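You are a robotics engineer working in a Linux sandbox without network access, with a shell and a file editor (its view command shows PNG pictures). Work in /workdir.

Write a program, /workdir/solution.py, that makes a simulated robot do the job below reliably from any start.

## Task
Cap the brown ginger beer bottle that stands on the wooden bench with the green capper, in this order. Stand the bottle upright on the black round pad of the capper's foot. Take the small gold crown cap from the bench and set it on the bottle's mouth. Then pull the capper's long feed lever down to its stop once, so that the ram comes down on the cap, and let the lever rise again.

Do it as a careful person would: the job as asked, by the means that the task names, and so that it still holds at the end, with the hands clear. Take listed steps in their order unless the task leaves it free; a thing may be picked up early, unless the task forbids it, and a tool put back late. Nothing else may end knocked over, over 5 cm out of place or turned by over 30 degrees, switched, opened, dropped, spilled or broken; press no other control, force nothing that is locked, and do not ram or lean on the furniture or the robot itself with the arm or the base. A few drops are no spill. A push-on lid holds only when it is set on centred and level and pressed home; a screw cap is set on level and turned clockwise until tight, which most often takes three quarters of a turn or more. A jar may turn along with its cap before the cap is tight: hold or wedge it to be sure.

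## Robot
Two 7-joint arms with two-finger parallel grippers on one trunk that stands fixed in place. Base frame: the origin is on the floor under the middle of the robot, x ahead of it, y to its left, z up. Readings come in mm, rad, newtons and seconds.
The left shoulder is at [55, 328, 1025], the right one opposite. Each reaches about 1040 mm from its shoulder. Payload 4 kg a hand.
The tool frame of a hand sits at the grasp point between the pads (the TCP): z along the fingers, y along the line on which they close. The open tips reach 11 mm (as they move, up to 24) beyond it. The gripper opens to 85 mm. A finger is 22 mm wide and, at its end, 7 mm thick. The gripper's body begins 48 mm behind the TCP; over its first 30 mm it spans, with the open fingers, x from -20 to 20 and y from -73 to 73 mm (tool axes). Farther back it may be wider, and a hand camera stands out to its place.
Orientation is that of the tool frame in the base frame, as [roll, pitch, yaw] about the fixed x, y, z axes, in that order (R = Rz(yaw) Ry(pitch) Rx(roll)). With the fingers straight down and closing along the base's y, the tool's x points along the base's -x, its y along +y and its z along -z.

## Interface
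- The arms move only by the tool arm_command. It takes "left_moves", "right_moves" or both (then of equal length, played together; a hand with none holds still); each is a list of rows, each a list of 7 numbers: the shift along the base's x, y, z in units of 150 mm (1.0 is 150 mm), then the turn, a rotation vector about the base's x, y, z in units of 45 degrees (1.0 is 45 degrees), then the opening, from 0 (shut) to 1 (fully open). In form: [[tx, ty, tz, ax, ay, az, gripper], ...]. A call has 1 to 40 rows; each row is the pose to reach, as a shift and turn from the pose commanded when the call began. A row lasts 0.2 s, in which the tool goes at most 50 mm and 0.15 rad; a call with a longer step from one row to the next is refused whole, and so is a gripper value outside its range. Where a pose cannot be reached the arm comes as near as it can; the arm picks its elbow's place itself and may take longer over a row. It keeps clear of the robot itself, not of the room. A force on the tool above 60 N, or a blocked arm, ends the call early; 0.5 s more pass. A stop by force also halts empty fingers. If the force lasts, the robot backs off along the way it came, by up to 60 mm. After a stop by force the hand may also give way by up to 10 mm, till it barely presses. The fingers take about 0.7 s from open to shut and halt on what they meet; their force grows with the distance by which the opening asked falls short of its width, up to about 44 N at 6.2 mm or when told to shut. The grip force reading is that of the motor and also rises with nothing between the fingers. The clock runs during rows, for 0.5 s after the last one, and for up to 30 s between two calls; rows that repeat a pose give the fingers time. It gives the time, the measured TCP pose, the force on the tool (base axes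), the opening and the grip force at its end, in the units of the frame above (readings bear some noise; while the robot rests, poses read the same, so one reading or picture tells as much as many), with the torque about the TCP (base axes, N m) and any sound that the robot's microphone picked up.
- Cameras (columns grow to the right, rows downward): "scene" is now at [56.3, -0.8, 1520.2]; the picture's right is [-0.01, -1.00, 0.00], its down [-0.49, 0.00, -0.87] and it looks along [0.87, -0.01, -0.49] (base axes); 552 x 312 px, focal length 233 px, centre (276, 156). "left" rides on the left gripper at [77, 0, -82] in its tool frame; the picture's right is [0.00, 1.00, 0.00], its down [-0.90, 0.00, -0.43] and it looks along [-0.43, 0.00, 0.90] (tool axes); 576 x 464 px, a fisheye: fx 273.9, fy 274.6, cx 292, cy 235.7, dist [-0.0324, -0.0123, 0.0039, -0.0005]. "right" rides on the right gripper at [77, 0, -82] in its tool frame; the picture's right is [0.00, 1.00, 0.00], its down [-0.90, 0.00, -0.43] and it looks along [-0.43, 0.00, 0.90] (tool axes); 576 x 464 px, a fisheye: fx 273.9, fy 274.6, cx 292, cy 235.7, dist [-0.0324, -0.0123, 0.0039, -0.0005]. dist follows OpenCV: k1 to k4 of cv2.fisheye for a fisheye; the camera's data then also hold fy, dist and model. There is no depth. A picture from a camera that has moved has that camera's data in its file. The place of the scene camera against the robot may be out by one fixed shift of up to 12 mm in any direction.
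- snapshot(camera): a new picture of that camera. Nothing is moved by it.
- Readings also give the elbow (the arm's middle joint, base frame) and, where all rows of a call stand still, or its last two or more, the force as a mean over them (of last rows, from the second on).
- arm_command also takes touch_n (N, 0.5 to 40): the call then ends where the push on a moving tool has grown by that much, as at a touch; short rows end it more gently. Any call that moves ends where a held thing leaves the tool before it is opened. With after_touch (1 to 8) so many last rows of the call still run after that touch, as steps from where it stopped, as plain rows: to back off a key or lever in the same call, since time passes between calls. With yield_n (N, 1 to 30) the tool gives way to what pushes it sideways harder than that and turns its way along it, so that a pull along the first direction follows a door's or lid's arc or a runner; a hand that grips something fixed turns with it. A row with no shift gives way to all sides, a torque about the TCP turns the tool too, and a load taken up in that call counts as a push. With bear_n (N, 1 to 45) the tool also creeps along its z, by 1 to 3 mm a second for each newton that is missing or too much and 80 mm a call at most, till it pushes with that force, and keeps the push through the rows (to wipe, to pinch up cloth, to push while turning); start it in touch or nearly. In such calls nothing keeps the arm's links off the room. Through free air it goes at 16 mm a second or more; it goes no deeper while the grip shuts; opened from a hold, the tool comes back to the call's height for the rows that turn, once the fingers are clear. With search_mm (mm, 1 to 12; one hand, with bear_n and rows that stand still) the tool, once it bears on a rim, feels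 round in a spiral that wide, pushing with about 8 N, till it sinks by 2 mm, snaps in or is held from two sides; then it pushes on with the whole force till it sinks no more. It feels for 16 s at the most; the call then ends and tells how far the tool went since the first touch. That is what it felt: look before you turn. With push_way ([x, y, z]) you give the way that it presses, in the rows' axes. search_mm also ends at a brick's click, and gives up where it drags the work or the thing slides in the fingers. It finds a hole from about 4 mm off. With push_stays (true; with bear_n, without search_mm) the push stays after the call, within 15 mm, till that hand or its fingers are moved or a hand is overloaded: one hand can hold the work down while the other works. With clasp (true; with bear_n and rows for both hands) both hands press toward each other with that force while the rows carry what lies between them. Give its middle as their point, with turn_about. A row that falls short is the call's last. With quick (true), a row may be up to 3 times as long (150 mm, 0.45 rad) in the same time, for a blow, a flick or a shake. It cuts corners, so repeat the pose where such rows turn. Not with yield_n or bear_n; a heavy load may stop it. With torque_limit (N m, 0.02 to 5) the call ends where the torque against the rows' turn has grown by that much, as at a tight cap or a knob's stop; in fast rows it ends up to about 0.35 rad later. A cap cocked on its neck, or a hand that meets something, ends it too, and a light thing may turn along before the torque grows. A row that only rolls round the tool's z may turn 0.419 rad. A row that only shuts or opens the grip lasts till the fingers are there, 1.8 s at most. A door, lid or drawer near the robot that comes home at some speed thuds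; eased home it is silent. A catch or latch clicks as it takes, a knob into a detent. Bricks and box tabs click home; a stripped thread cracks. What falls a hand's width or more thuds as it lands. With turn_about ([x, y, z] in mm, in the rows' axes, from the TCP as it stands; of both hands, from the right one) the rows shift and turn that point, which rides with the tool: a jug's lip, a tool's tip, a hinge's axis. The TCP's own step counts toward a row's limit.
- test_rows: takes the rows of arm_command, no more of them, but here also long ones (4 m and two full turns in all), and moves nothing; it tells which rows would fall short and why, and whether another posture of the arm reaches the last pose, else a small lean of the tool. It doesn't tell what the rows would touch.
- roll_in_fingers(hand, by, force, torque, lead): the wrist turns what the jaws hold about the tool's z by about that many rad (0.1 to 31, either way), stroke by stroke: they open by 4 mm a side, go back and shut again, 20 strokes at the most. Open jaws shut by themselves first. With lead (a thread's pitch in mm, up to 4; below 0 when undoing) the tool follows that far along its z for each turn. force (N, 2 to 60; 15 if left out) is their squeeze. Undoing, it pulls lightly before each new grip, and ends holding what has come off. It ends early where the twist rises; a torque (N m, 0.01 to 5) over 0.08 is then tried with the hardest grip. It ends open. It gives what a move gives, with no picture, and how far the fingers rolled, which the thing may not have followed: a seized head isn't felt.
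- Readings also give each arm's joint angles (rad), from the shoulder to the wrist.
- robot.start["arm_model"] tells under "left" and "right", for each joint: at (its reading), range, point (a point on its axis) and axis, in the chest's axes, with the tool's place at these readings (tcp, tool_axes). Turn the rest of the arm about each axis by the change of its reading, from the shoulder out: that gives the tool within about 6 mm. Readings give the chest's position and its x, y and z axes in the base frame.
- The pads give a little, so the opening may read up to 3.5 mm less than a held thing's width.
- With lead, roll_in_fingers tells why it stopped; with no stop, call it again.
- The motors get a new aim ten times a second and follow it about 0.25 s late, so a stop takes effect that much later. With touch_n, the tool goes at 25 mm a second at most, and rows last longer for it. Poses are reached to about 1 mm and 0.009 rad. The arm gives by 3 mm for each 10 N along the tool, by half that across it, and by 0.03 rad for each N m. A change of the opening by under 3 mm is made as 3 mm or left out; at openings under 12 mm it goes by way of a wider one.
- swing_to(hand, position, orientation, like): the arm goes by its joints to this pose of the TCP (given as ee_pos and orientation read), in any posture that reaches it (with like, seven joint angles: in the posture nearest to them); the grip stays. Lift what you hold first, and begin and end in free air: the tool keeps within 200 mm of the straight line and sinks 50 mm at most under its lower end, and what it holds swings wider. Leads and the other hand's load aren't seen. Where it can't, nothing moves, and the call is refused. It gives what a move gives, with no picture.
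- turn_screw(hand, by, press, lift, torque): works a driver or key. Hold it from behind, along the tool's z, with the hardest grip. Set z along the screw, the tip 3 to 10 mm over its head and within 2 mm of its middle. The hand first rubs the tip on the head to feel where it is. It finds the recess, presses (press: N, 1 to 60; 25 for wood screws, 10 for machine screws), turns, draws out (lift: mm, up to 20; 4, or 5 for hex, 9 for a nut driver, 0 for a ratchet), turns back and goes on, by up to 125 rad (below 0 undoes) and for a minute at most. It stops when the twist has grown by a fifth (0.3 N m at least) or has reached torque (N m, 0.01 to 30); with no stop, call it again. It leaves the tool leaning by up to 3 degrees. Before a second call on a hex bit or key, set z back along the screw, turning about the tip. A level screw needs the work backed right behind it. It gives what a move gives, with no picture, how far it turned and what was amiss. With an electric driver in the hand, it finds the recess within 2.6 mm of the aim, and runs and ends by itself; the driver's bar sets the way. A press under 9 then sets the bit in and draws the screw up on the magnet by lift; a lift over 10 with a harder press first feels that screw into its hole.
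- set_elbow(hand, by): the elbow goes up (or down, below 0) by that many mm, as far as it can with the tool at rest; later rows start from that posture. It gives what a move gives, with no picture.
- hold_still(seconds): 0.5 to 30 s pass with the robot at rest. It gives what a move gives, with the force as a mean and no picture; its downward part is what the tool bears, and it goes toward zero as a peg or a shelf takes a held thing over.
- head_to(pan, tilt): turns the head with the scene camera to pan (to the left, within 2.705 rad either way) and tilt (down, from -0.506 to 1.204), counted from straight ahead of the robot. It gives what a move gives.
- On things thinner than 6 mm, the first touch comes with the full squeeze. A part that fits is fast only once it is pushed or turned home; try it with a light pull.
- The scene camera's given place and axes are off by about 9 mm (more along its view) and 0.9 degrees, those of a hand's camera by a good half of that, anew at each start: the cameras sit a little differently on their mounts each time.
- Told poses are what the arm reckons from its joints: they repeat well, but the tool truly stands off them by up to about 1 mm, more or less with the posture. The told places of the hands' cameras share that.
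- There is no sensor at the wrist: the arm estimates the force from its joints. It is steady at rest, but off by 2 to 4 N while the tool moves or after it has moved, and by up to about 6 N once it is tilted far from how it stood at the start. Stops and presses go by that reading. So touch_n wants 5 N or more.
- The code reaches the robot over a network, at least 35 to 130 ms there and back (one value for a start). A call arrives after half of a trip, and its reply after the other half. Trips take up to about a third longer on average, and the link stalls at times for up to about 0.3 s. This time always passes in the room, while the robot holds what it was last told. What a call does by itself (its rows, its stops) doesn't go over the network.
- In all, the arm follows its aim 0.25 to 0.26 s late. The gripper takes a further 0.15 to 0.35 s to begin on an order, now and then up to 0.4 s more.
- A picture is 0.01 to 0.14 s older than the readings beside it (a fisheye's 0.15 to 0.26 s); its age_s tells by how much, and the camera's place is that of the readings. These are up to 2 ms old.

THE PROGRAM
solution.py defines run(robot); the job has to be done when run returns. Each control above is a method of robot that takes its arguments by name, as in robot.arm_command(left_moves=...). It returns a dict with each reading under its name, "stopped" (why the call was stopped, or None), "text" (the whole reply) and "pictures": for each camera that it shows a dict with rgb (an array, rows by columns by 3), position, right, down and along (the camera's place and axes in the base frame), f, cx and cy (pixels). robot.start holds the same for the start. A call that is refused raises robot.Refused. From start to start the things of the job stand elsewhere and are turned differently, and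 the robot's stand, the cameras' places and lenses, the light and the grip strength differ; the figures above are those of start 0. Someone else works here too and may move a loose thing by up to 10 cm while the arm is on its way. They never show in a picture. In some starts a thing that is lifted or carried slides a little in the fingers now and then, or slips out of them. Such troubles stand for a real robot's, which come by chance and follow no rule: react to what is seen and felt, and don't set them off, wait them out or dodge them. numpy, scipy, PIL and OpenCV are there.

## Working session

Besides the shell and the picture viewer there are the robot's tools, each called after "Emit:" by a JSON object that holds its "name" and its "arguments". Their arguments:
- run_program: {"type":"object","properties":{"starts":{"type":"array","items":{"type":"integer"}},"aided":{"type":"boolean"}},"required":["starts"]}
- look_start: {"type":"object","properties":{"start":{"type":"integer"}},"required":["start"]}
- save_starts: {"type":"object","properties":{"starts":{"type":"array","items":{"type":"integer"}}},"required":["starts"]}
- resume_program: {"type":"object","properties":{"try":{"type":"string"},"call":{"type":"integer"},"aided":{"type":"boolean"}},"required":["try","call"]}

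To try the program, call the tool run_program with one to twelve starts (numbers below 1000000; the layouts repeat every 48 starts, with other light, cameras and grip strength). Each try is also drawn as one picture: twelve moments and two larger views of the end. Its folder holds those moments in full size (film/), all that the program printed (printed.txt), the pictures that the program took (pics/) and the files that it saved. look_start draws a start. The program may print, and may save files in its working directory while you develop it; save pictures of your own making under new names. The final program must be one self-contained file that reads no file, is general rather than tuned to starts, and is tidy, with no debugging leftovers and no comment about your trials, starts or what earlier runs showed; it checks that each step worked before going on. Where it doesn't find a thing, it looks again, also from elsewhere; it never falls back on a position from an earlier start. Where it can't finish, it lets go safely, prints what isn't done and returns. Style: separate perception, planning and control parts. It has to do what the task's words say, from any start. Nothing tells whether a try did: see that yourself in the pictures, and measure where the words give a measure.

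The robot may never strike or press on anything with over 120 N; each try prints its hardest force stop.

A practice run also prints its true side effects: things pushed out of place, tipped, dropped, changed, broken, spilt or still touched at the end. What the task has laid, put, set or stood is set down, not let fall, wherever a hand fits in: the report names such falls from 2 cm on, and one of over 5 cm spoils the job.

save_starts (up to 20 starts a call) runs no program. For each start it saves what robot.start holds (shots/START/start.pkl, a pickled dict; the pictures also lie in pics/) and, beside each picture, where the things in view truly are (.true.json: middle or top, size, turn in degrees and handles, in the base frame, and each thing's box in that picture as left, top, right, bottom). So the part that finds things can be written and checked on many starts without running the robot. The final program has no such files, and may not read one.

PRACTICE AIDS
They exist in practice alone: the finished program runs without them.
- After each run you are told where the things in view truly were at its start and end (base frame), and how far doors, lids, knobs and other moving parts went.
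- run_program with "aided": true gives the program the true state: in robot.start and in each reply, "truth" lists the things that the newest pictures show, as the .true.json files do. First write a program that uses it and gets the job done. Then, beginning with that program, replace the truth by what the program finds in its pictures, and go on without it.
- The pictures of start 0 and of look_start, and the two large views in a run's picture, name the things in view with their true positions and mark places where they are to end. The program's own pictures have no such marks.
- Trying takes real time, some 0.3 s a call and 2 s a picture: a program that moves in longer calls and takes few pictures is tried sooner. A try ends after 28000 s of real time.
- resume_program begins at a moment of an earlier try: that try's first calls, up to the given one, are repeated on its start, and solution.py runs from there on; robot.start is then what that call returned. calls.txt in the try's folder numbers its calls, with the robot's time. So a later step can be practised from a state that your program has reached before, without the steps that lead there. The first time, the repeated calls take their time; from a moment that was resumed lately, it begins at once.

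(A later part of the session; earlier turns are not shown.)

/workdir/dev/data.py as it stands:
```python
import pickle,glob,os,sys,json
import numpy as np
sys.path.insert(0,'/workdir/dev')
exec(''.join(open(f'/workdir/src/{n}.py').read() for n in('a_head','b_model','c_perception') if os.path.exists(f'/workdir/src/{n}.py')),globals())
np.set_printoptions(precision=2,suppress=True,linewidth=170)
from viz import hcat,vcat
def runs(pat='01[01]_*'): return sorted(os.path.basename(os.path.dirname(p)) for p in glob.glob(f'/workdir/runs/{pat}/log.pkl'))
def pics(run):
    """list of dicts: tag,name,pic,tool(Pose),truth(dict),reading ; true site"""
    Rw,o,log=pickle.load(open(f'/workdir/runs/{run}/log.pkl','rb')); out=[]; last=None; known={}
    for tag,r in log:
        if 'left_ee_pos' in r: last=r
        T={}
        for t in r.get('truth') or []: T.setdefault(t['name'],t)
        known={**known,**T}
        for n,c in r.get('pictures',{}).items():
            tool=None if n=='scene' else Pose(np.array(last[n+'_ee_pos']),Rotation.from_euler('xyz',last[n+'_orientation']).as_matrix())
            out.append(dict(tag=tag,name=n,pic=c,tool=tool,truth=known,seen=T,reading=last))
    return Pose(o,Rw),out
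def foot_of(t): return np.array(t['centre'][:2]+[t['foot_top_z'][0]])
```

View /tmp/z2.png

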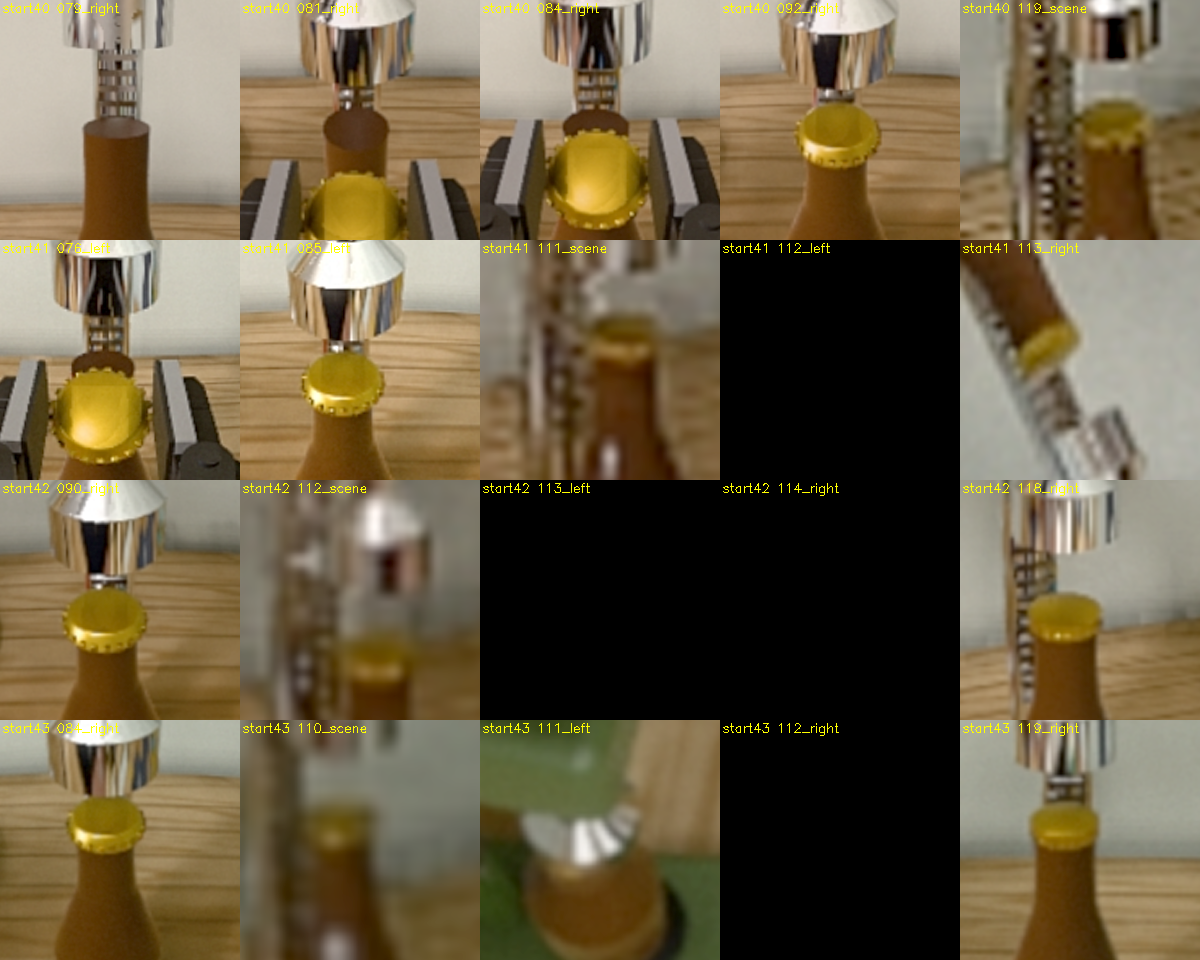

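View /tmp/z1.png

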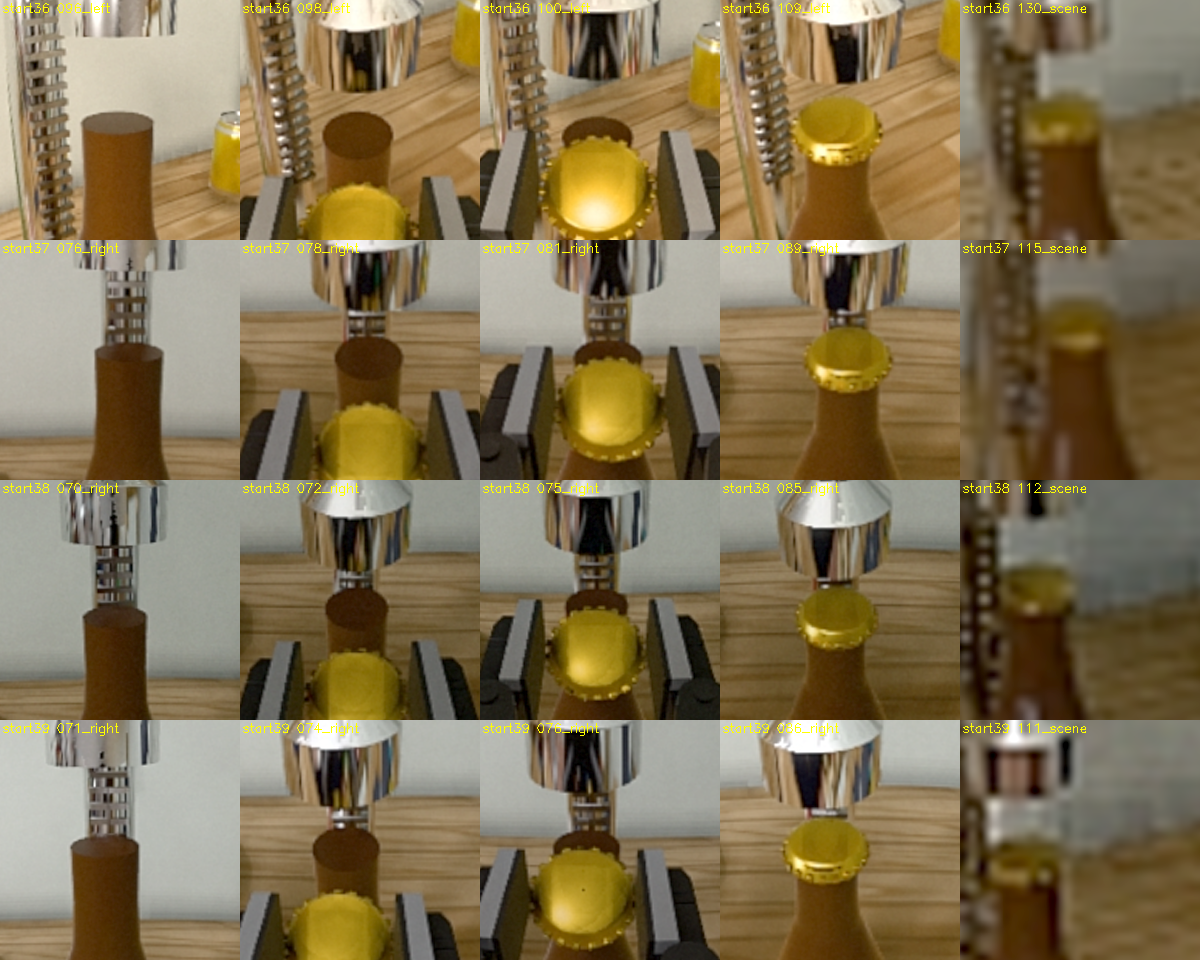

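View /tmp/z3.png

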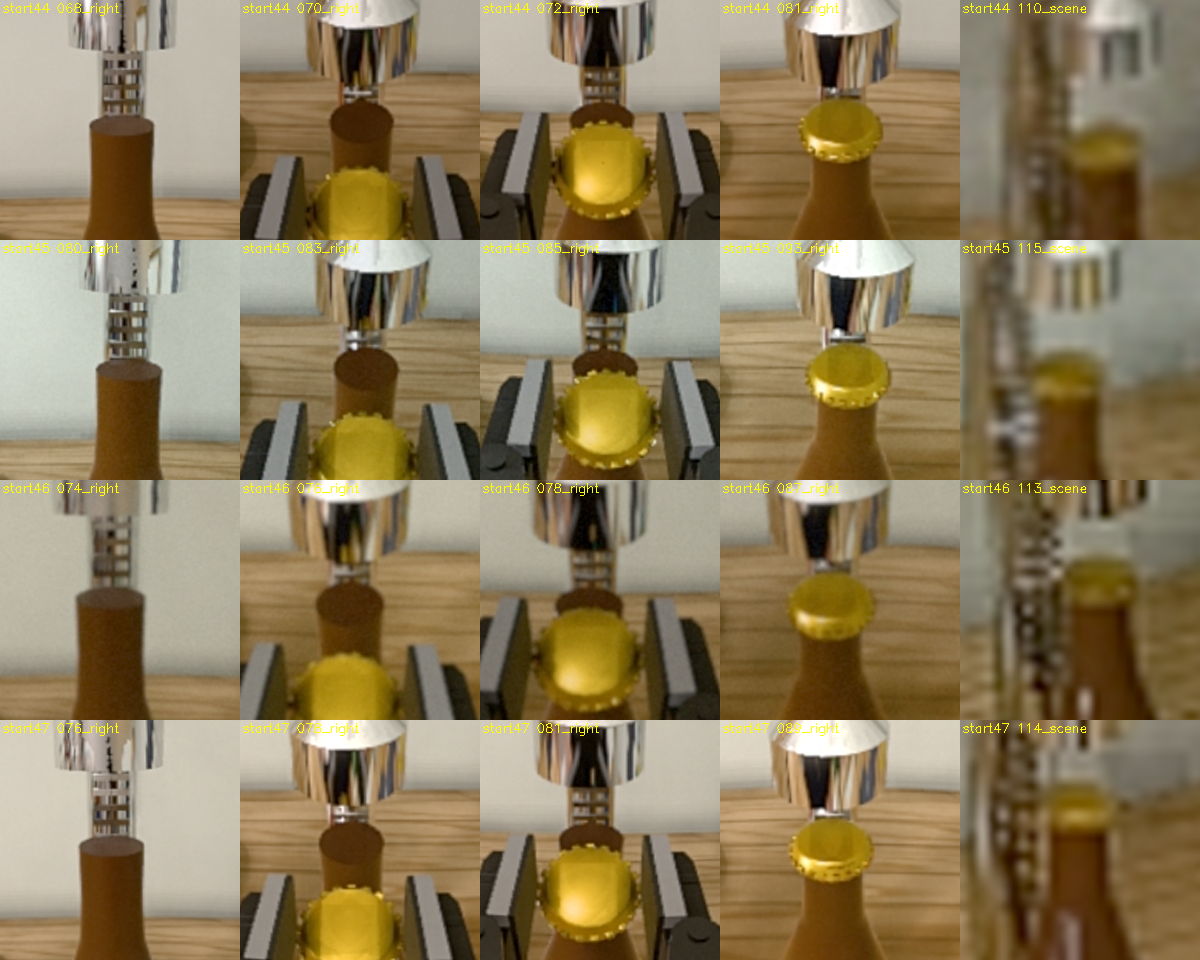

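```bash
cd /workdir; cat src/c_perception.py
```

```text
# ======================================================================== perception

HAND_CAMERA = Pose(np.array([77.0, 0.0, -82.0]), turn([0, -0.4436, 0]) @ turn([0, 0, np.pi / 2]))
MOUNT_SPREAD = [3, 3, 6, 0.006, 0.006, 0.006, 0.003]


def soft(x, width):
    return 0.5 + 0.5 * np.tanh(x / width)


class View:
    """A picture and its camera. mount holds the camera's shift, turn and zoom against what is told."""

    def __init__(self, picture, mount=None):
        self.rgb = np.asarray(picture["rgb"], np.float32)
        self.told = Pose(np.array(picture["position"], float),
                         unit([picture["right"], picture["down"], picture["along"]]).T)
        self.focal = np.array([picture["f"], picture.get("fy", picture["f"])], float)
        self.centre = np.array([picture["cx"], picture["cy"]], float) - 0.5
        self.lens = picture.get("dist")
        self.mount = np.zeros(7) if mount is None else mount

    @cached_property
    def tool(self):
        """The pose of the hand that bears this camera."""
        return placed(HAND_CAMERA.p, self.told.p, self.told.R @ HAND_CAMERA.R.T)

    def camera(self, mount=None):
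        mount = self.mount if mount is None else mount
        return self.told.carry(Pose(mount[:3], turn(mount[3:6])))

    def project(self, points, mount=None):
        """Pixels (column, row) of points in the base frame; far outside for what lies behind."""
        local = self.camera(mount).local(points)
        across, depth = local[..., :2], local[..., 2:]
        if self.lens is None:
            flat = across / np.maximum(depth, 1e-3)
        else:
            off_axis = np.linalg.norm(across, axis=-1, keepdims=True) + 1e-9
            angle = np.minimum(np.arctan2(off_axis, depth), 1.5)
            flat = across / off_axis * angle * (1 + angle ** 2 * np.polyval(self.lens[::-1], angle ** 2))
        return self.centre + (1 + (self.mount if mount is None else mount)[6]) * self.focal * flat

    def shows(self, pixels, border=2):
        inside = ((pixels > border) & (pixels < np.array(self.rgb.shape[1::-1]) - 1 - border)).all(-1)
        if self.lens is not None:
            inside &= np.linalg.norm(pixels - self.centre, axis=-1) < 282 - border
        return inside

    def read(self, image, pixels):
        return ndimage.map_coordinates(image, [pixels[..., 1], pixels[..., 0]], order=1, mode="nearest")

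    def look_up(self, image, points):
        """The image's values where the points fall, and zero where they are out of the picture."""
        pixels = self.project(points)
        return self.read(image, pixels) * self.shows(pixels)

    @cached_property
    def logs(self):
        return np.log(cv2.GaussianBlur(self.rgb, (0, 0), 0.7) + 12).transpose(2, 0, 1)

    @cached_property
    def green(self):
        r, g, b = self.logs
        return soft(g - r - 0.02, 0.07) * soft(g - b - 0.25, 0.1) * soft(1.25 - g + b, 0.15) * soft(4.95 - g, 0.2)

    @cached_property
    def blue(self):
        r, g, b = self.logs
        return soft(b - r - 0.4, 0.2) * soft(g - r - 0.15, 0.15)

    @cached_property
    def gold(self):
        r, g, b = self.logs
        return soft(g - b - 1.0, 0.25) * soft(0.42 - r + g, 0.08) * soft(r - g - 0.02, 0.08) * soft(g - 3.8, 0.25)

    @cached_property
    def brown(self):
        r, g, b = self.logs
        return soft(r - g - 0.27, 0.1) * soft(4.15 - g, 0.25)


def landmarks():
    """Groups of points (site frame) by which the capper is told: colour, weight, height, places."""
    def grid(xs, ys):
        return np.array(list(itertools.product(xs, ys)), float)
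    sides = np.vstack([grid([-110, -60, 0, 60], [-85, 85]), grid([-170, 140], [-30, 30])])
    return [("green", 2.0, FOOT_Z, np.vstack([grid([-115, -85, -55], [-30, 0, 30]), grid([55, 85], [-22, 22])])),
            ("green", -0.5, FOOT_Z, grid([-14, 14], [-14, 14])),
            ("green", -1.0, FOOT_Z, sides),
            ("green", 1.0, 1275.0, grid([-5, 20, 50, 75], [0])),
            ("green", -0.5, 1275.0, grid([-90, 160], [0])),
            ("blue", 0.3, 912.0, grid([-95, -40, 15], [305, 515])),
            ("blue", 0.3, 1000.0, grid([-40], [305, 515])),
            ("blue", 0.3, 1140.0, grid([-40], [305, 515])),
            ("blue", 0.6, 1277.0, grid([-40], [310, 350, 470, 510]))]


def site_at(x, y, yaw):
    return Pose(np.array([x, y, 0.0]), turn([0, 0, yaw]))


def site_guesses(views, count=6):
    """The likeliest site frames, best first."""
    cell, rim = 12.0, 50
    xs, ys = np.arange(-400, 1300, cell), np.arange(-1200, 1200, cell)
    plane = np.stack(np.meshgrid(xs, ys, [0.0], indexing="ij"), -1)[:, :, 0]
    yaws = np.radians(np.arange(-180, 180, 3))
    scores = np.zeros((len(yaws), len(xs), len(ys)), np.float32)
    for colour, weight, z, places in landmarks():
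        layer = sum(view.look_up(getattr(view, colour), plane + z * UP) for view in views)
        layer = np.pad(weight / len(places) * ndimage.gaussian_filter(layer, 0.7), rim)
        for score, yaw in zip(scores, yaws):
            for i, j in np.round(places @ turn([0, 0, yaw])[:2, :2].T / cell).astype(int) + rim:
                score += layer[i:i + len(xs), j:j + len(ys)]
    guesses = []
    for _ in range(count):
        k, i, j = np.unravel_index(np.argmax(scores), scores.shape)
        scores[np.cos(yaws - yaws[k]) > 0.9, max(i - 4, 0):i + 5, max(j - 4, 0):j + 5] = -np.inf
        guesses.append(sharpen_guess(views, xs[i], ys[j], yaws[k]))
    return guesses


def sharpen_guess(views, x, y, yaw):
    shifts = np.arange(-21, 22, 3.0)
    tries = np.array(list(itertools.product(x + shifts, y + shifts, yaw + shifts / 200)))
    axes, scores = turn(tries[:, 2:] * UP), np.zeros(len(tries))
    for colour, weight, z, places in landmarks():
        points = places @ axes[:, :, :2].transpose(0, 2, 1) + (tries * [1, 1, 0] + z * UP)[:, None]
        scores += weight * sum(view.look_up(getattr(view, colour), points).mean(1) for view in views)
    return site_at(*np.average(tries, 0, np.exp(25 * (scores - scores.max()) / max(scores.max(), 0.1))))


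class Solid:
    """A profile (radius, height; from the bottom up) swept round an axis, or round a convex core.

    blend weighs red, green and blue so that the solid comes out brighter than what lies around it.
    """

    def __init__(self, profile, blend, core=((0.0, 0.0),), spacing=4.0, shown=None):
        self.profile, self.blend, self.shown = np.array(profile, float), np.array(blend, np.float32), shown
        self.spacing, core, radius = spacing, np.array(core, float), self.profile[:, 0].max()
        angles = np.linspace(0, 2 * np.pi, max(24, int(2 * np.pi * radius / spacing)), endpoint=False)
        outward = np.column_stack([np.cos(angles), np.sin(angles)])
        rings = [np.hstack([core[np.argmax(outward @ core.T, axis=1)], outward])]
        for a, b in zip(core, np.roll(core, -1, 0)) if len(core) > 1 else ():
            along = np.linspace(a, b, int(np.linalg.norm(b - a) / spacing))[1:-1]
            rings.append(np.hstack([along, np.tile(unit(b - a)[::-1] * [1, -1], (len(along), 1))]))
        self.ring, self.round = np.vstack(rings), len(core) == 1
        rise = np.diff(self.profile, axis=0)
        self.slopes = np.concatenate([[-np.pi / 2], np.arctan2(-rise[:, 0], rise[:, 1]), [np.pi / 2]])

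    def outline(self, eye):
        """Points on the outline as seen from eye, and the surface's normals there (own frame)."""
        parts = []
        for (r, z), low, high in zip(self.profile, self.slopes, self.slopes[1:]):
            outward = self.ring[:, 2:]
            flat = self.ring[:, :2] + r * outward
            slope = np.arctan(-((eye[:2] - flat) * outward).sum(1) / (eye[2] - z + 1e-6))
            keep = (slope >= low) & (slope <= high)
            parts.append(np.column_stack([flat, np.full(len(flat), z), np.cos(slope)[:, None] * outward,
                                          np.sin(slope)])[keep])
        for a, b, slope in zip(self.profile, self.profile[1:], self.slopes[1:]) if self.round else ():
            count = int(np.linalg.norm(b - a) / self.spacing + 0.5)
            r, z = (a + (np.arange(count)[:, None] + 0.5) / max(count, 1) * (b - a)).T
            cosine = (r - np.tan(slope) * (eye[2] - z)) / np.linalg.norm(eye[:2])
            for side in (-1, 1):
                angle = np.arctan2(eye[1], eye[0]) + side * np.arccos(np.clip(cosine, -1, 1))
                outward = np.column_stack([np.cos(angle), np.sin(angle)])
                parts.append(np.column_stack([r[:, None] * outward, z, np.cos(slope) * outward,
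                                              np.full(count, np.sin(slope))])[np.abs(cosine) < 1])
        found = np.vstack(parts)
        found = found[self.shown(found)] if self.shown else found
        return found[:, :3], found[:, 3:]


class Lines:
    """Straight pieces of outline (start, end, a way outward), each with its mirror image in y."""

    def __init__(self, lines, blend):
        self.blend = np.array(blend, np.float32)
        rows = [(point * flip, np.subtract(b, a) * flip, np.multiply(out, flip))
                for a, b, out in lines for flip in ([1, 1, 1], [1, -1, 1])
                for point in np.linspace(a, b, int(np.linalg.norm(np.subtract(b, a)) / 1.5) + 2)]
        self.points, self.tangents, self.outward = np.array(rows, float).transpose(1, 0, 2)

    def outline(self, eye):
        normals = unit(np.cross(self.tangents, eye - self.points))
        return self.points, normals * np.sign((normals * self.outward).sum(1, keepdims=True))


FOOT = Solid([(30.6, 908.6), (30.6, FOOT_Z - 2), (28.6, FOOT_Z)], (-1, 1, 0),
             core=[(-103.7, -25.7), (75, -7.8), (75, 7.8), (-103.7, 25.7)], spacing=5.0,
             shown=lambda p: p[:, 0] < 68)
PAD = Solid([(35.4, FOOT_Z), (35.4, PAD_Z)], (0, -0.6, 0))
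OPEN_FINGERS = Lines([((10.45, 43.5, 9.4), (10.45, 47.3, 9.4), (0, 0, 1)),
                      ((8, 42.05, 9.4), (-8, 42.05, 9.4), (0, -1, 0)),
                      ((-10.45, 42.05, 5.4), (-10.45, 42.05, -23.6), (0, -1, 0)),
                      ((10.45, 48.8, 7.4), (10.45, 48.8, 2.4), (0, 1, 0))], (-0.2, -0.2, -0.1))
BOTTLE = Solid([(29.8, 0), (29.8, 116), (29.1, 122), (13.6, 168), (12.5, 176), (12.1, 186), (12.0, BOTTLE_HEIGHT)],
               (0.6, -1, -0.3), spacing=2.5, shown=lambda p: p[:, 2] > 90)
CAP = Solid([(15.95, 0), (15.95, 1.2), (14.1, 5.5), (12.6, CAP_HEIGHT)], (0, 0.6, -1), spacing=1.5)


@dataclass
class Edges:
    """Points of a solid's outline, and where a picture shows the edges that go with them."""
    points: np.ndarray
    pixels: np.ndarray
    normals: np.ndarray
    weights: np.ndarray


def find_edges(view, solid, pose, reach, mount=None, inside=None):
    """Look across the solid's outline, by up to reach pixels, for the steepest edges."""
    points, normals = solid.outline(pose.local(view.camera(mount).p))
    pixels = view.project(pose.apply(points), mount)
    normals = unit(view.project(pose.apply(points + 0.3 * normals), mount) - pixels + 1e-9)
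    keep = view.shows(pixels, reach + 2)
    points, pixels, normals = points[keep], pixels[keep], normals[keep]
    steps = np.arange(-reach - 4, reach + 4.1, 0.5)
    lines = pixels[:, None] + steps[:, None] * normals[:, None]
    sideways = normals[:, None, ::-1] * [1, -1]
    image = view.rgb @ solid.blend
    profile = np.mean([view.read(image, lines + k * sideways) for k in (-1, 0, 1)], 0)
    fall = -2 * ndimage.gaussian_filter1d(profile, 1.5, order=1, mode="nearest")
    merit = fall if inside is None else fall * view.read(inside, lines - 2.5 * normals[:, None])
    peak = (fall >= np.roll(fall, 1, 1)) & (fall >= np.roll(fall, -1, 1)) & (np.abs(steps) <= reach)
    merit = merit * peak * (1 - 0.4 * (steps / reach) ** 2)
    rows, k = np.arange(len(points)), np.clip(np.argmax(merit, axis=1), 1, len(steps) - 2)
    before, at, after = fall[rows, k - 1], fall[rows, k], fall[rows, k + 1]
    offset = steps[k] + 0.25 * np.clip((before - after) / np.minimum(before - 2 * at + after, -1e-6), -1, 1)
    return Edges(points, pixels + offset[:, None] * normals, normals, np.clip(merit[rows, k] / 2.5 - 0.4, 0, 1))


@dataclass
class Sighting:
    """A solid in a view. place and mount give its pose and the camera's mount for the unknowns."""
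    view: View
    solid: Solid
    place: object
    inside: np.ndarray = None
    mount: object = lambda unknowns: None
    swell: int = -1


def fit(sightings, spread, reaches):
    """The unknowns at which the outlines lie best on the pictures' edges.

    spread tells how far each unknown may stand from zero; a sighting's swell names the
    unknown by which its edges seem to lie outward (pixels). Also returns, for each sighting,
    the share of its outline that then lies on an edge.
    """
    def misfits(x):
        return [((s.view.project(s.place(x).apply(e.points), s.mount(x)) - e.pixels) * e.normals).sum(1) + x[s.swell]
                for s, e in zip(sightings, edges)]
    spread, x = np.array(spread, float), np.zeros(len(spread))
    for reach in reaches:
        edges = [find_edges(s.view, s.solid, s.place(x), reach, s.mount(x), s.inside) for s in sightings]
        strength = np.concatenate([e.weights for e in edges])
        for scale in np.geomspace(reach, max(0.6, reach / 5), 4):
            off = np.concatenate(misfits(x))
            slopes = np.array([(np.concatenate(misfits(x + 0.01 * step)) - off) / 0.01 for step in np.diag(spread)])
            weighed = slopes * strength / (1 + (off / scale) ** 2) ** 2 / max(1.0, scale) ** 2
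            x -= spread * np.linalg.solve(weighed @ slopes.T + np.eye(len(x)), weighed @ off + x / spread)
    return x, [((np.abs(off) < 1.5) * e.weights).sum() / max(len(off), 12) for off, e in zip(misfits(x), edges)]


def refine_site(views, site):
    """The site frame fitted to the outline of the capper's foot.

    Also returns, for each view, its share of that outline on edges and the turn by which it agrees with the others.
    """
    def place(x):
        return site.carry(site_at(*x[:3]))

    def mount(k):
        return lambda x: np.concatenate([[0, 0, 0], x[3 + 2 * k:5 + 2 * k], [0, 0]])
    sightings = [Sighting(view, solid, place, inside, mount(k)) for k, view in enumerate(views)
                 for solid, inside in ((FOOT, view.green), (PAD, None))]
    x, shares = fit(sightings, [12, 12, 0.08] + 2 * len(views) * [0.012] + [0.3], (6, 4, 2))
    return place(x), shares[::2], [mount(k)(x) for k in range(len(views))]


def find_capper(views):
    """The likeliest site frame that a view bears out well, or None. Such views are turned to agree on it."""
    fits = [refine_site(views, guess) for guess in site_guesses(views)]
    site, shares, mounts = max(fits, key=lambda found: min(max(found[1]), 0.8))
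    for view, share, mount in zip(views, shares, mounts):
        view.mount = mount * (share > 0.5)
    return site if max(shares) > 0.62 else None


def calibrate(views, site, pad_is_free):
    """The site frame and a hand camera's mount, from views of the capper's foot and the open fingers.

    Returns None if the pictures don't bear the result out.
    """
    def place(x):
        return site.carry(site_at(*x[7:10]))

    def mount(x):
        return x[:7]
    sightings = [Sighting(view, FOOT, place, view.green, mount, 10) for view in views]
    sightings += [Sighting(view, OPEN_FINGERS, lambda x, view=view: view.tool, None, mount, 11) for view in views]
    sightings += [Sighting(view, PAD, place, None, mount, 12) for view in views if pad_is_free]
    x, shares = fit(sightings, MOUNT_SPREAD + [15, 15, 0.05, 0.3, 0.3, 0.3], (22, 14, 7, 3, 2.5))
    foot, fingers = np.reshape(shares, (-1, len(views))).mean(1)[:2]
    return (place(x), mount(x)) if foot > 0.5 and fingers > 0.4 else None


def on_foot(points):
    """Whether points (site frame) are over the capper's foot."""
    return distance_to(points * [1, 1, 0] + (FOOT_Z - 5) * UP, WORKSHOP["foot"]) < 0


def bench_places(site, step):
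    """Points on the bench's top and on the capper's foot, round about the capper."""
    grid = np.array(list(itertools.product(np.arange(-282, 220, step), np.arange(-500, 620, step), [BENCH_Z])))
    furniture = [b for name in ("fruit press", "can crusher", "stock", "column") for b in WORKSHOP[name]]
    grid = grid[distance_to(grid + 30 * UP, furniture) > 6]
    grid[on_foot(grid), 2] = FOOT_Z
    grid[np.hypot(grid[:, 0], grid[:, 1]) < 30, 2] = PAD_Z
    return site.apply(grid)


def bottle_likeness(view, feet):
    """How much the picture looks like an upright bottle on each of the points."""
    side = unit(np.cross(feet - view.camera().p, UP))

    def brown(levels):
        return np.mean([view.look_up(view.brown, feet + z * UP + across * side) for across, z in levels], 0)
    body = brown([(0, 95), (-18, 112), (18, 112), (0, 125), (-10, 140), (10, 140), (0, 160)])
    neck = brown([(0, 175), (0, 190), (0, 204)])
    flank = np.array([(41, 105), (37, 135), (29, 155), (22, 175), (22, 190), (22, 205)])
    around = brown(flank) + brown(flank * [-1, 1]) + brown([(0, 232), (0, 246)])
    whole = view.shows(view.project(feet + 232 * UP)) & view.shows(view.project(feet + 60 * UP))
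    return whole * (np.sqrt(body * neck) - around / 2.5)


def cap_likeness(view, places):
    """How much the picture looks like a cap that lies on each of the points."""
    ray = unit(places - view.camera().p)
    side = unit(np.cross(ray, UP))
    ahead, middle = np.cross(UP, side), places + 4 * UP
    height = (CAP_RADIUS * np.abs(ray[:, 2:]) + 11) * np.cross(side, ray)
    inner = [view.look_up(view.gold, middle + a * side + b * ahead)
             for a, b in ((0, 0), (9, 0), (-9, 0), (0, 8), (0, -8))]
    outer = [view.look_up(view.gold, middle + 25 * np.cos(a) * side + np.sin(a) * height)
             for a in np.arange(8) * np.pi / 4]
    return np.mean(inner, 0) - np.mean(outer, 0) - 0.5 * np.max(outer, 0)


@dataclass(eq=False)
class Kind:
    """A loose thing of the job: its shape, its colour, how it is told, and how finely it is sought.

    Close by, at least the share `sure` of its outline shows as an edge.
    """
    name: str
    solid: Solid
    colour: str
    likeness: object
    step: float
    sure: float


THE_BOTTLE = Kind("bottle", BOTTLE, "brown", bottle_likeness, 6.0, 0.25)
THE_CAP = Kind("cap", CAP, "gold", cap_likeness, 4.0, 0.45)


def measure(kind, views, guess, spread, reaches=(8, 4, 2.5), pivot=0.0):
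    """A thing's pose near the guess, and for each view the share of its outline that lies on edges.

    spread tells how far it may be shifted along its own three axes and tilted about the first
    two; it tilts about the point of its axis at the height pivot.
    """
    def place(x):
        return guess.carry(placed(pivot * UP, x[:3] + pivot * UP, turn([x[3], x[4], 0])))
    sightings = [Sighting(view, kind.solid, place, getattr(view, kind.colour)) for view in views]
    x, shares = fit(sightings, np.maximum([*spread, 0.2], 1e-4), reaches)
    return place(x), shares


def in_fingers(kind, view, before, planned):
    """A held thing's pose in the tool frame, and the share of its outline that bears this out.

    A slight tilt is less sure than the way the thing was taken.
    """
    spread, pivot = ([2.5, 1, 1.2, 0.005, 0.03], 0.0) if kind is THE_CAP else ([3, 1, 8, 0.005, 0.03], 85.0)
    pose, (share,) = measure(kind, [view], view.tool.carry(before), spread, (14, 7, 3), pivot)
    pose = view.tool.inverse().carry(pose)
    if planned.gap(pose)[1] < 0.07:
        pose = placed(pivot * UP, pose.apply(pivot * UP), planned.R)
    return pose, share


def has_sunk(view, planned):
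    """Whether a held bottle's dark neck and shoulder show far below their planned place (tool frame), or not at all."""
    def contrast(sag):
        pose = view.tool.carry(planned).shifted(-sag * UP)
        points, normals = BOTTLE.outline(pose.local(view.camera().p))
        inner, outer = (view.project(pose.apply(points + gap * normals)) for gap in (-1.2, 1.2))
        keep = view.shows(inner, 6) & view.shows(outer, 6) & (points[:, 2] > 122) & (points[:, 2] < 205)
        steps = view.read(view.logs[1], outer[keep]) - view.read(view.logs[1], inner[keep])
        return np.clip(steps / 0.4, -1, 1).sum() / max(len(steps), 12)
    sag = max(range(-8, 50, 2), key=contrast)
    return sag > 16 or contrast(sag) < 0.3


def spot(kind, views, places):
    """The one of the places at which the views show the thing standing, made exact; or None."""
    scores = np.array([kind.likeness(view, places) for view in views])
    votes = np.maximum(scores, 0).sum(0) + scores.max(0)
    for _ in range(4):
        best = np.argmax(votes)
        seen = [view for view, score in zip(views, scores[:, best]) if score > 0.3]
        if seen:
            near = np.linalg.norm(places - places[best], axis=1) < 25
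            guess = np.average(places[near], 0, np.exp(12 * (votes[near] - votes[best])))
            guess[2] = places[best, 2]
            pose, shares = measure(kind, seen, Pose(guess, np.eye(3)), [12, 12, 0, 0, 0], (12, 6, 2.5))
            if max(shares) > 0.45:
                return pose.p
        votes[np.linalg.norm(places - places[best], axis=1) < 40] = -1
    return None


def shows_flutes(view, place):
    """Whether a close view shows the ribbed inside of a cap that lies at this place, not its smooth top."""
    ring = [place + 12 * heading(angle) + 5 * UP for angle in np.linspace(0, 2 * np.pi, 126, endpoint=False)]
    shade = view.look_up(view.logs[1], np.array(ring))
    fine, coarse = (ndimage.gaussian_filter1d(shade, blur, mode="wrap") for blur in (0.7, 3))
    return np.median(np.abs(fine - coarse)) > 0.033


def shows_capped(view, foot):
    """Whether a view shows the bottle standing about at this point, with gold on its mouth."""
    pose, (share,) = measure(THE_BOTTLE, [view], Pose(foot, np.eye(3)), [8, 8, 4, 0, 0], (14, 7, 3))
    side = unit(np.cross(foot - view.camera().p, UP))
    rows = [[(BOTTLE_HEIGHT + z) * UP + across * side for across in range(-8, 9, 4)] for z in range(-8, 13, 2)]
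    return share > 0.2 and view.look_up(view.gold, pose.p + rows).mean(1).max() > 0.5


@dataclass
class World:
    """What has been seen: the site frame, and where the loose things stand (base frame; None if lost)."""
    site: Pose
    places: dict
    cap_is_upturned: bool = False

    def local(self, kind):
        place = self.places.get(kind)
        return None if place is None else self.site.local(place)
```

```bash
cd /workdir; cat src/e_control.py; cat dev/spy.py; cat dev/lg.py
```

```text
# ======================================================================== control

class Driver:
    """Moves the arms and keeps track of what they were told and what they report."""

    def __init__(self, robot):
        self.robot, self.reading = robot, robot.start
        self.aim = {hand: self.pose(hand) for hand in HANDS}
        self.opening = {hand: min(self.width(hand), FULL_OPENING) for hand in HANDS}

    def pose(self, hand):
        return Pose(np.array(self.reading[f"{hand}_ee_pos"], float),
                    Rotation.from_euler("xyz", self.reading[f"{hand}_orientation"]).as_matrix())

    def posture(self, hand):
        return np.array(self.reading[f"{hand}_joint angles"], float)

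    def force(self, hand):
        return np.array(self.reading[f"{hand}_wrist_force"], float)

    def width(self, hand):
        return self.reading[f"{hand}_gripper_width"]

    def rows(self, hand, poses):
        start, grip = self.aim[hand], self.opening[hand] / FULL_OPENING
        return [[*map(float, (pose.p - start.p) / 150), *map(float, rotvec(pose.R @ start.R.T) / (np.pi / 4)), grip]
                for pose in poses]

    def send(self, hand, poses, **options):
        """Play the poses, one for each row. Returns why the arm stopped early, or None."""
        for k in range(0, len(poses), 40):
            part = poses[k:k + 40]
            try:
                self.reading = self.robot.arm_command(**{f"{hand}_moves": self.rows(hand, part)}, **options)
            except self.robot.Refused as refusal:
                raise Setback(f"a move was refused: {refusal}") from refusal
            fell_short = "out of reach" in self.reading["text"] or self.pose(hand).gap(part[-1])[0] > 50
            stopped = self.reading["stopped"] or fell_short and "the arm could not go all the way"
            self.aim[hand] = self.pose(hand) if stopped else part[-1]
            if stopped:
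                return stopped
        return None

    def way(self, hand, keys, speed):
        return interpolate([self.aim[hand], *keys], 0.2 * speed, min(0.12, speed / 900))

    def move(self, hand, *keys, speed=110.0):
        """Go straight through the key poses at the given speed (mm/s), and come to rest."""
        stopped = self.send(hand, self.way(hand, keys, speed) + 2 * [keys[-1]])
        if stopped:
            raise Setback(stopped)

    def feel(self, hand, key, force=6.0, speed=10.0):
        """Creep toward a pose till the force on the hand changes. Returns whether it did."""
        return self.send(hand, self.way(hand, [key], speed) + [key], touch_n=force) is not None

    def lower(self, hand, pose):
        """Feel down to about this pose till the hand sinks no more, and ease off. Returns how far above it that is."""
        height = np.inf
        for _ in range(5):
            self.feel(hand, pose.shifted(-8 * UP))
            before, height = height, self.pose(hand).p[2] - pose.p[2]
            if before - height < 1:
                break
        press = self.pose(hand).p[2] - self.aim[hand].p[2]
        if press > 1:
            self.move(hand, self.aim[hand].shifted(press * UP), speed=25)
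        return height

    def grip(self, hand, opening):
        self.opening[hand] = opening
        self.send(hand, [self.aim[hand]])
        return self.width(hand)

    def turn_head(self, pan, tilt):
        self.reading = self.robot.head_to(pan=float(pan), tilt=float(tilt))

    def picture(self, camera):
        return self.robot.snapshot(camera=camera)["pictures"][camera]


class Hold:
    """A thing between the fingers: its pose in the tool frame as planned and as seen, and the keys it has passed."""

    def __init__(self, driver, kind, plan):
        self.driver, self.kind, self.plan, self.hand = driver, kind, plan, plan.hand
        self.keys, self.width = plan.sketch.keys, driver.width(plan.hand)
        self.planned = self.seen = self.keys["grip"].inverse().carry(Pose(plan.place, facing(self.keys["grip"])))
        self.passed, self.first_share = [], None

    def holds(self):
        return abs(self.driver.width(self.hand) - self.width) < 5

    def key(self, name):
        """The tool pose that puts the thing where the plan's key pose was meant to put it.

        Under the bell, the fingers have to keep their height and attitude.
        """
        key = self.keys[name]
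        if name in ("entry", "under bell"):
            return key.shifted(key.R @ (self.planned.p - self.seen.p) * [1, 1, 0])
        return key.carry(self.planned).carry(self.seen.inverse())

    def carry(self, *names, speed=80.0):
        for name in names:
            self.driver.move(self.hand, self.key(name), speed=speed)
            self.passed.append(name)
            if not self.holds():
                raise Setback(f"the {self.kind.name} has left the fingers")

    def watch(self, view):
        """Note how a view from the hand shows the thing lying in the fingers."""
        pose, share = in_fingers(self.kind, view, self.seen, self.planned)
        self.first_share = self.first_share or share
        sure = share >= 0.45 * self.first_share
        if not self.holds() or (has_sunk(view, self.planned) if self.kind is THE_BOTTLE else not sure):
            raise Setback(f"the {self.kind.name} has slipped in the fingers")
        if sure:
            self.seen = pose

    def way_back(self):
        """The tool poses, closely spaced, from where the hand is back to where the thing was lifted."""
        here = self.driver.aim[self.hand]
        return [here] + interpolate([here, *map(self.key, reversed(self.passed))], 10, 0.06)


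class LeverHand:
    """A hand at the capper's lever. Angles are in degrees from the lever's rest."""

    HARDEST_PULL = 44.0

    def __init__(self, driver, site, plan):
        self.driver, self.site, self.plan, self.hand = driver, site, plan, plan.hand
        self.rest = np.degrees(LEVER_REST)

    def poses(self, angles):
        return [self.site.carry(lever_hold(np.radians(angle), self.plan.sketch.choice)) for angle in angles]

    def angle(self):
        x, _, z = self.site.local(self.driver.pose(self.hand).apply(LEVER_IN_HAND)) - LEVER_PIVOT
        return np.degrees(np.arctan2(-x, z)) - self.rest

    def holds(self):
        return self.driver.opening[self.hand] == 0 and abs(self.driver.width(self.hand) - self.plan.task.width) < 6

    def take(self):
        self.driver.move(self.hand, *self.poses([0]), speed=60)
        self.driver.grip(self.hand, 0.0)
        if not self.holds():
            raise Setback("the fingers missed its grip")
        self.rest += self.angle()

    def pull(self):
        """Pull till the lever bears on its stop. Short of the stop's angle, a load is the cap's: pull on."""
        unloaded, stop = self.driver.force(self.hand), np.degrees(LEVER_STOP)
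        self.driver.move(self.hand, *self.poses(range(3, 49, 3)), speed=80)
        for aim in np.arange(51, 72, 1.5):
            self.driver.move(self.hand, *self.poses([aim]), speed=40)
            beyond = self.angle() - stop
            back = self.site.R @ lever_frame(np.radians(self.angle())).R[:, 2]
            load = (self.driver.force(self.hand) - unloaded) @ back
            if load > np.clip(28 - 14 * beyond, 12, self.HARDEST_PULL):
                break
        if beyond < (-4.0 if load > self.HARDEST_PULL else -1.2) or not self.holds():
            raise Setback("it did not come down to its stop")

    def release(self):
        """Let the lever rise in the hand, unless it has slipped out, and take the hand away."""
        if self.holds():
            self.driver.move(self.hand, *self.poses([*np.arange(self.angle(), 0, -3), 0]), speed=80)
        self.driver.grip(self.hand, LEVER_OPENING)
        aim = self.driver.aim[self.hand]
        self.driver.move(self.hand, aim.shifted(-LEVER_STAND_OFF * aim.R[:, 2]))




# ---- development harness
import pickle,sys,traceback
np.set_printoptions(precision=1,suppress=True,linewidth=170)
NAMES={THE_BOTTLE:'ginger beer bottle',THE_CAP:'crown cap'}
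class Spy:
    def __init__(s,robot):
        s.r=robot; s.start=dict(robot.start); s.Refused=robot.Refused; s.log=[('start',robot.start)]; s.known={}; s.job=None; s.inhand={}; s.n=0; s.lines=[]
        if 'arm_model' not in s.start: s.start['arm_model']=pickle.load(open('/workdir/shots/0/start.pkl','rb'))['arm_model']
        s.note(robot.start)
    def say(s,*a): s.lines.append(' '.join(map(str,a)))
    def note(s,r):
        for t in r.get('truth') or []:
            if t['name']=='bottle capper foot': s.site=site_at(*t['top'][:2],np.radians(t['yaw']+90))
        for k,n in NAMES.items():
            t=next((t for t in r.get('truth') or [] if t['name']==n),None)
            if not t or t['centre'][2]<0: continue
            old=s.known.get(k); s.known[k]=t
            if not s.job or not old: continue
            d=s.job.driver; c=np.array(t['centre']); h=min(HANDS,key=lambda h:np.linalg.norm(d.pose(h).p-c)); far=np.linalg.norm(d.pose(h).p-c)
            if d.opening[h]==0 and far<45 and d.width(h)>10:
                now=d.pose(h).local(c)
                if s.inhand.get(k) is not None and np.linalg.norm(now-s.inhand[k])>2.2: s.say('SLID',k.name,now-s.inhand[k],'tilt',t['tilt'])
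                s.inhand[k]=now
            else:
                if s.inhand.get(k) is None and np.linalg.norm(c-old['centre'])>4: s.say(f'MOVED[{s.n}]',k.name,s.site.local(old['centre']).round(),'->',s.site.local(c).round(),'tilt',t['tilt'],'hand',round(np.linalg.norm(d.pose(h).p-old['centre'])))
                s.inhand[k]=None
    def __getattr__(s,n):
        def f(**kw):
            r=getattr(s.r,n)(**kw); s.n+=1
            fr=sys._getframe(); names=[]
            while fr: names.append(fr.f_code.co_name); fr=fr.f_back
            s.log.append((n+':'+'<'.join([x for x in names if hasattr(Job,x) and x not in('run','look')][:2]),dict(r,kw=kw)))
            if n=='snapshot': s.note(r)
            if r.get('stopped') and 'touch_n' not in kw: s.say(f'STOP[{s.n}]',r['stopped'][:120])
            return r
        return f
class Watched(Job):
    def arrive(s,plan):
        ok=Job.arrive(s,plan); k=list(plan.sketch.keys)
        s.driver.robot.say(('D'+plan.task.detour if plan.task.detour else 'S' if 'first' in k else 'C' if 'facing' in k else 'B' if 'out' in k else 'L' if 'grip' in k else 'V')+plan.hand[0]+f'{plan.room:.0f}'+('a' if plan.aside is not None else '')+('' if ok else '!')); return ok
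    def take(s,kind,plan):
        spy=s.driver.robot; n=spy.n; hold=Job.take(s,kind,plan); spy.say(f'[{n}]w{hold.width}'); return hold
    def stand_bottle(s):
        Job.stand_bottle(s); spy=s.driver.robot
        spy.say(f'[{spy.n}]stood',s.world.local(THE_BOTTLE)[:2],spy.known and spy.site.local(spy.known[THE_BOTTLE]['centre'])[:2])
    def set_cap(s):
        Job.set_cap(s); spy=s.driver.robot
        spy.say(f'[{spy.n}]capped',spy.known and (np.subtract(spy.known[THE_CAP]['centre'],spy.known[THE_BOTTLE]['centre']),spy.known[THE_CAP]['tilt']))
    def pull_lever(s):
        Job.pull_lever(s); spy=s.driver.robot; d=s.driver; h=s.lever.hand
        f=[(np.linalg.norm(r[h+'_wrist_force']).round(),next((t['now'] for t in r.get('truth') or [] if t['name']=='bottle capper lever'),None)) for tag,r in spy.log[-9:] if 'lever' in tag and h+'_wrist_force' in r]
        spy.say(f'[{spy.n}]pulled',np.degrees(s.lever.plan.sketch.choice).round(),f'a{s.lever.angle():.1f}',' '.join(f'{a:.0f}@{b}' for a,b in f[-7:]))
_print=print
def run(robot):
    spy=Spy(robot); job=spy.job=Watched(spy); globals()['print']=lambda *a:spy.say(f'\n[{spy.n}]',*a,'\n'); globals()['SAY']=spy.say
    try: globals().get('HOOK',lambda job:job.run())(job)
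    except Exception: spy.say(traceback.format_exc()[-900:])
    finally:
        _print(' '.join(spy.lines),f"t={job.driver.reading['time_s']}")
        S=getattr(spy,'site',job.world.site); pickle.dump((S.R,S.p,spy.log),open('log.pkl','wb')); pickle.dump((job.world.site.p,job.world.site.R,job.mounts),open('mounts.pkl','wb'))
"""lg.py run from to: calls with tool pose (site), force, width"""
from data import *
run=sys.argv[1]; Rw,o,log=pickle.load(open(f'/workdir/runs/{run}/log.pkl','rb')); S=Pose(o,Rw); h='left'; last=None
for i,(tag,r) in enumerate(log):
    kw=r.get('kw',{}); h='left' if 'left_moves' in kw else 'right' if 'right_moves' in kw else h
    if 'left_ee_pos' in r: last=r
    if not int(sys.argv[2])<=i<=int(sys.argv[3]): continue
    P=Pose(np.array(last[h+'_ee_pos']),Rotation.from_euler('xyz',last[h+'_orientation']).as_matrix()); p=S.local(P.p); s=f"{i} {tag[:34]:34s}"
    if 'left_ee_pos' in r:
        s+=f"{h[0]} t{r['time_s']} p{p.round(1)} F{(S.R.T@r[h+'_wrist_force']).round()} w{r[h+'_gripper_width']} n{len(kw.get(h+'_moves',[]))}"
        if 'lever' in tag: g=S.local(P.apply([0,0,4]))-LEVER_PIVOT; s+=f" a{np.degrees(np.arctan2(-g[0],g[2])-LEVER_REST):.1f} r{np.hypot(g[0],g[2]):.0f}"
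        if r['stopped']: s+=' STOP '+r['stopped'].split(':')[1][:32]
    for t in r.get('truth') or []:
        if t['name'] in('ginger beer bottle','crown cap') and 'snap' in tag and t['centre'][2]>0: s+=f" {t['name'][-3:]}{S.local(t['centre']).round()}t{t['tilt']}"+(f" in{P.local(t['centre']).round()}" if np.linalg.norm(P.local(t['centre']))<50 else '')
        if t['name']=='bottle capper lever' and 'lever' in tag: s+=f" L{t['now']}"
    print(s)
```

```bash
cd /workdir; python - <<'EOF'
import cv2, numpy as np, glob, os
ps=[p for p in sorted(glob.glob('runs/035_start43/pics/*_right.png')) if 10<int(os.path.basename(p)[:3])<44]
ims=[]
for p in ps:
    im=cv2.resize(cv2.imread(p),(432,348)); cv2.putText(im,os.path.basename(p),(2,14),0,0.5,(0,255,255),1); ims.append(im)
while len(ims)%4: ims.append(np.zeros_like(ims[0]))
cv2.imwrite('/tmp/s43.png',np.vstack([np.hstack(ims[i:i+4]) for i in range(0,len(ims),4)]))
EOF
```

```text
(no output)
```

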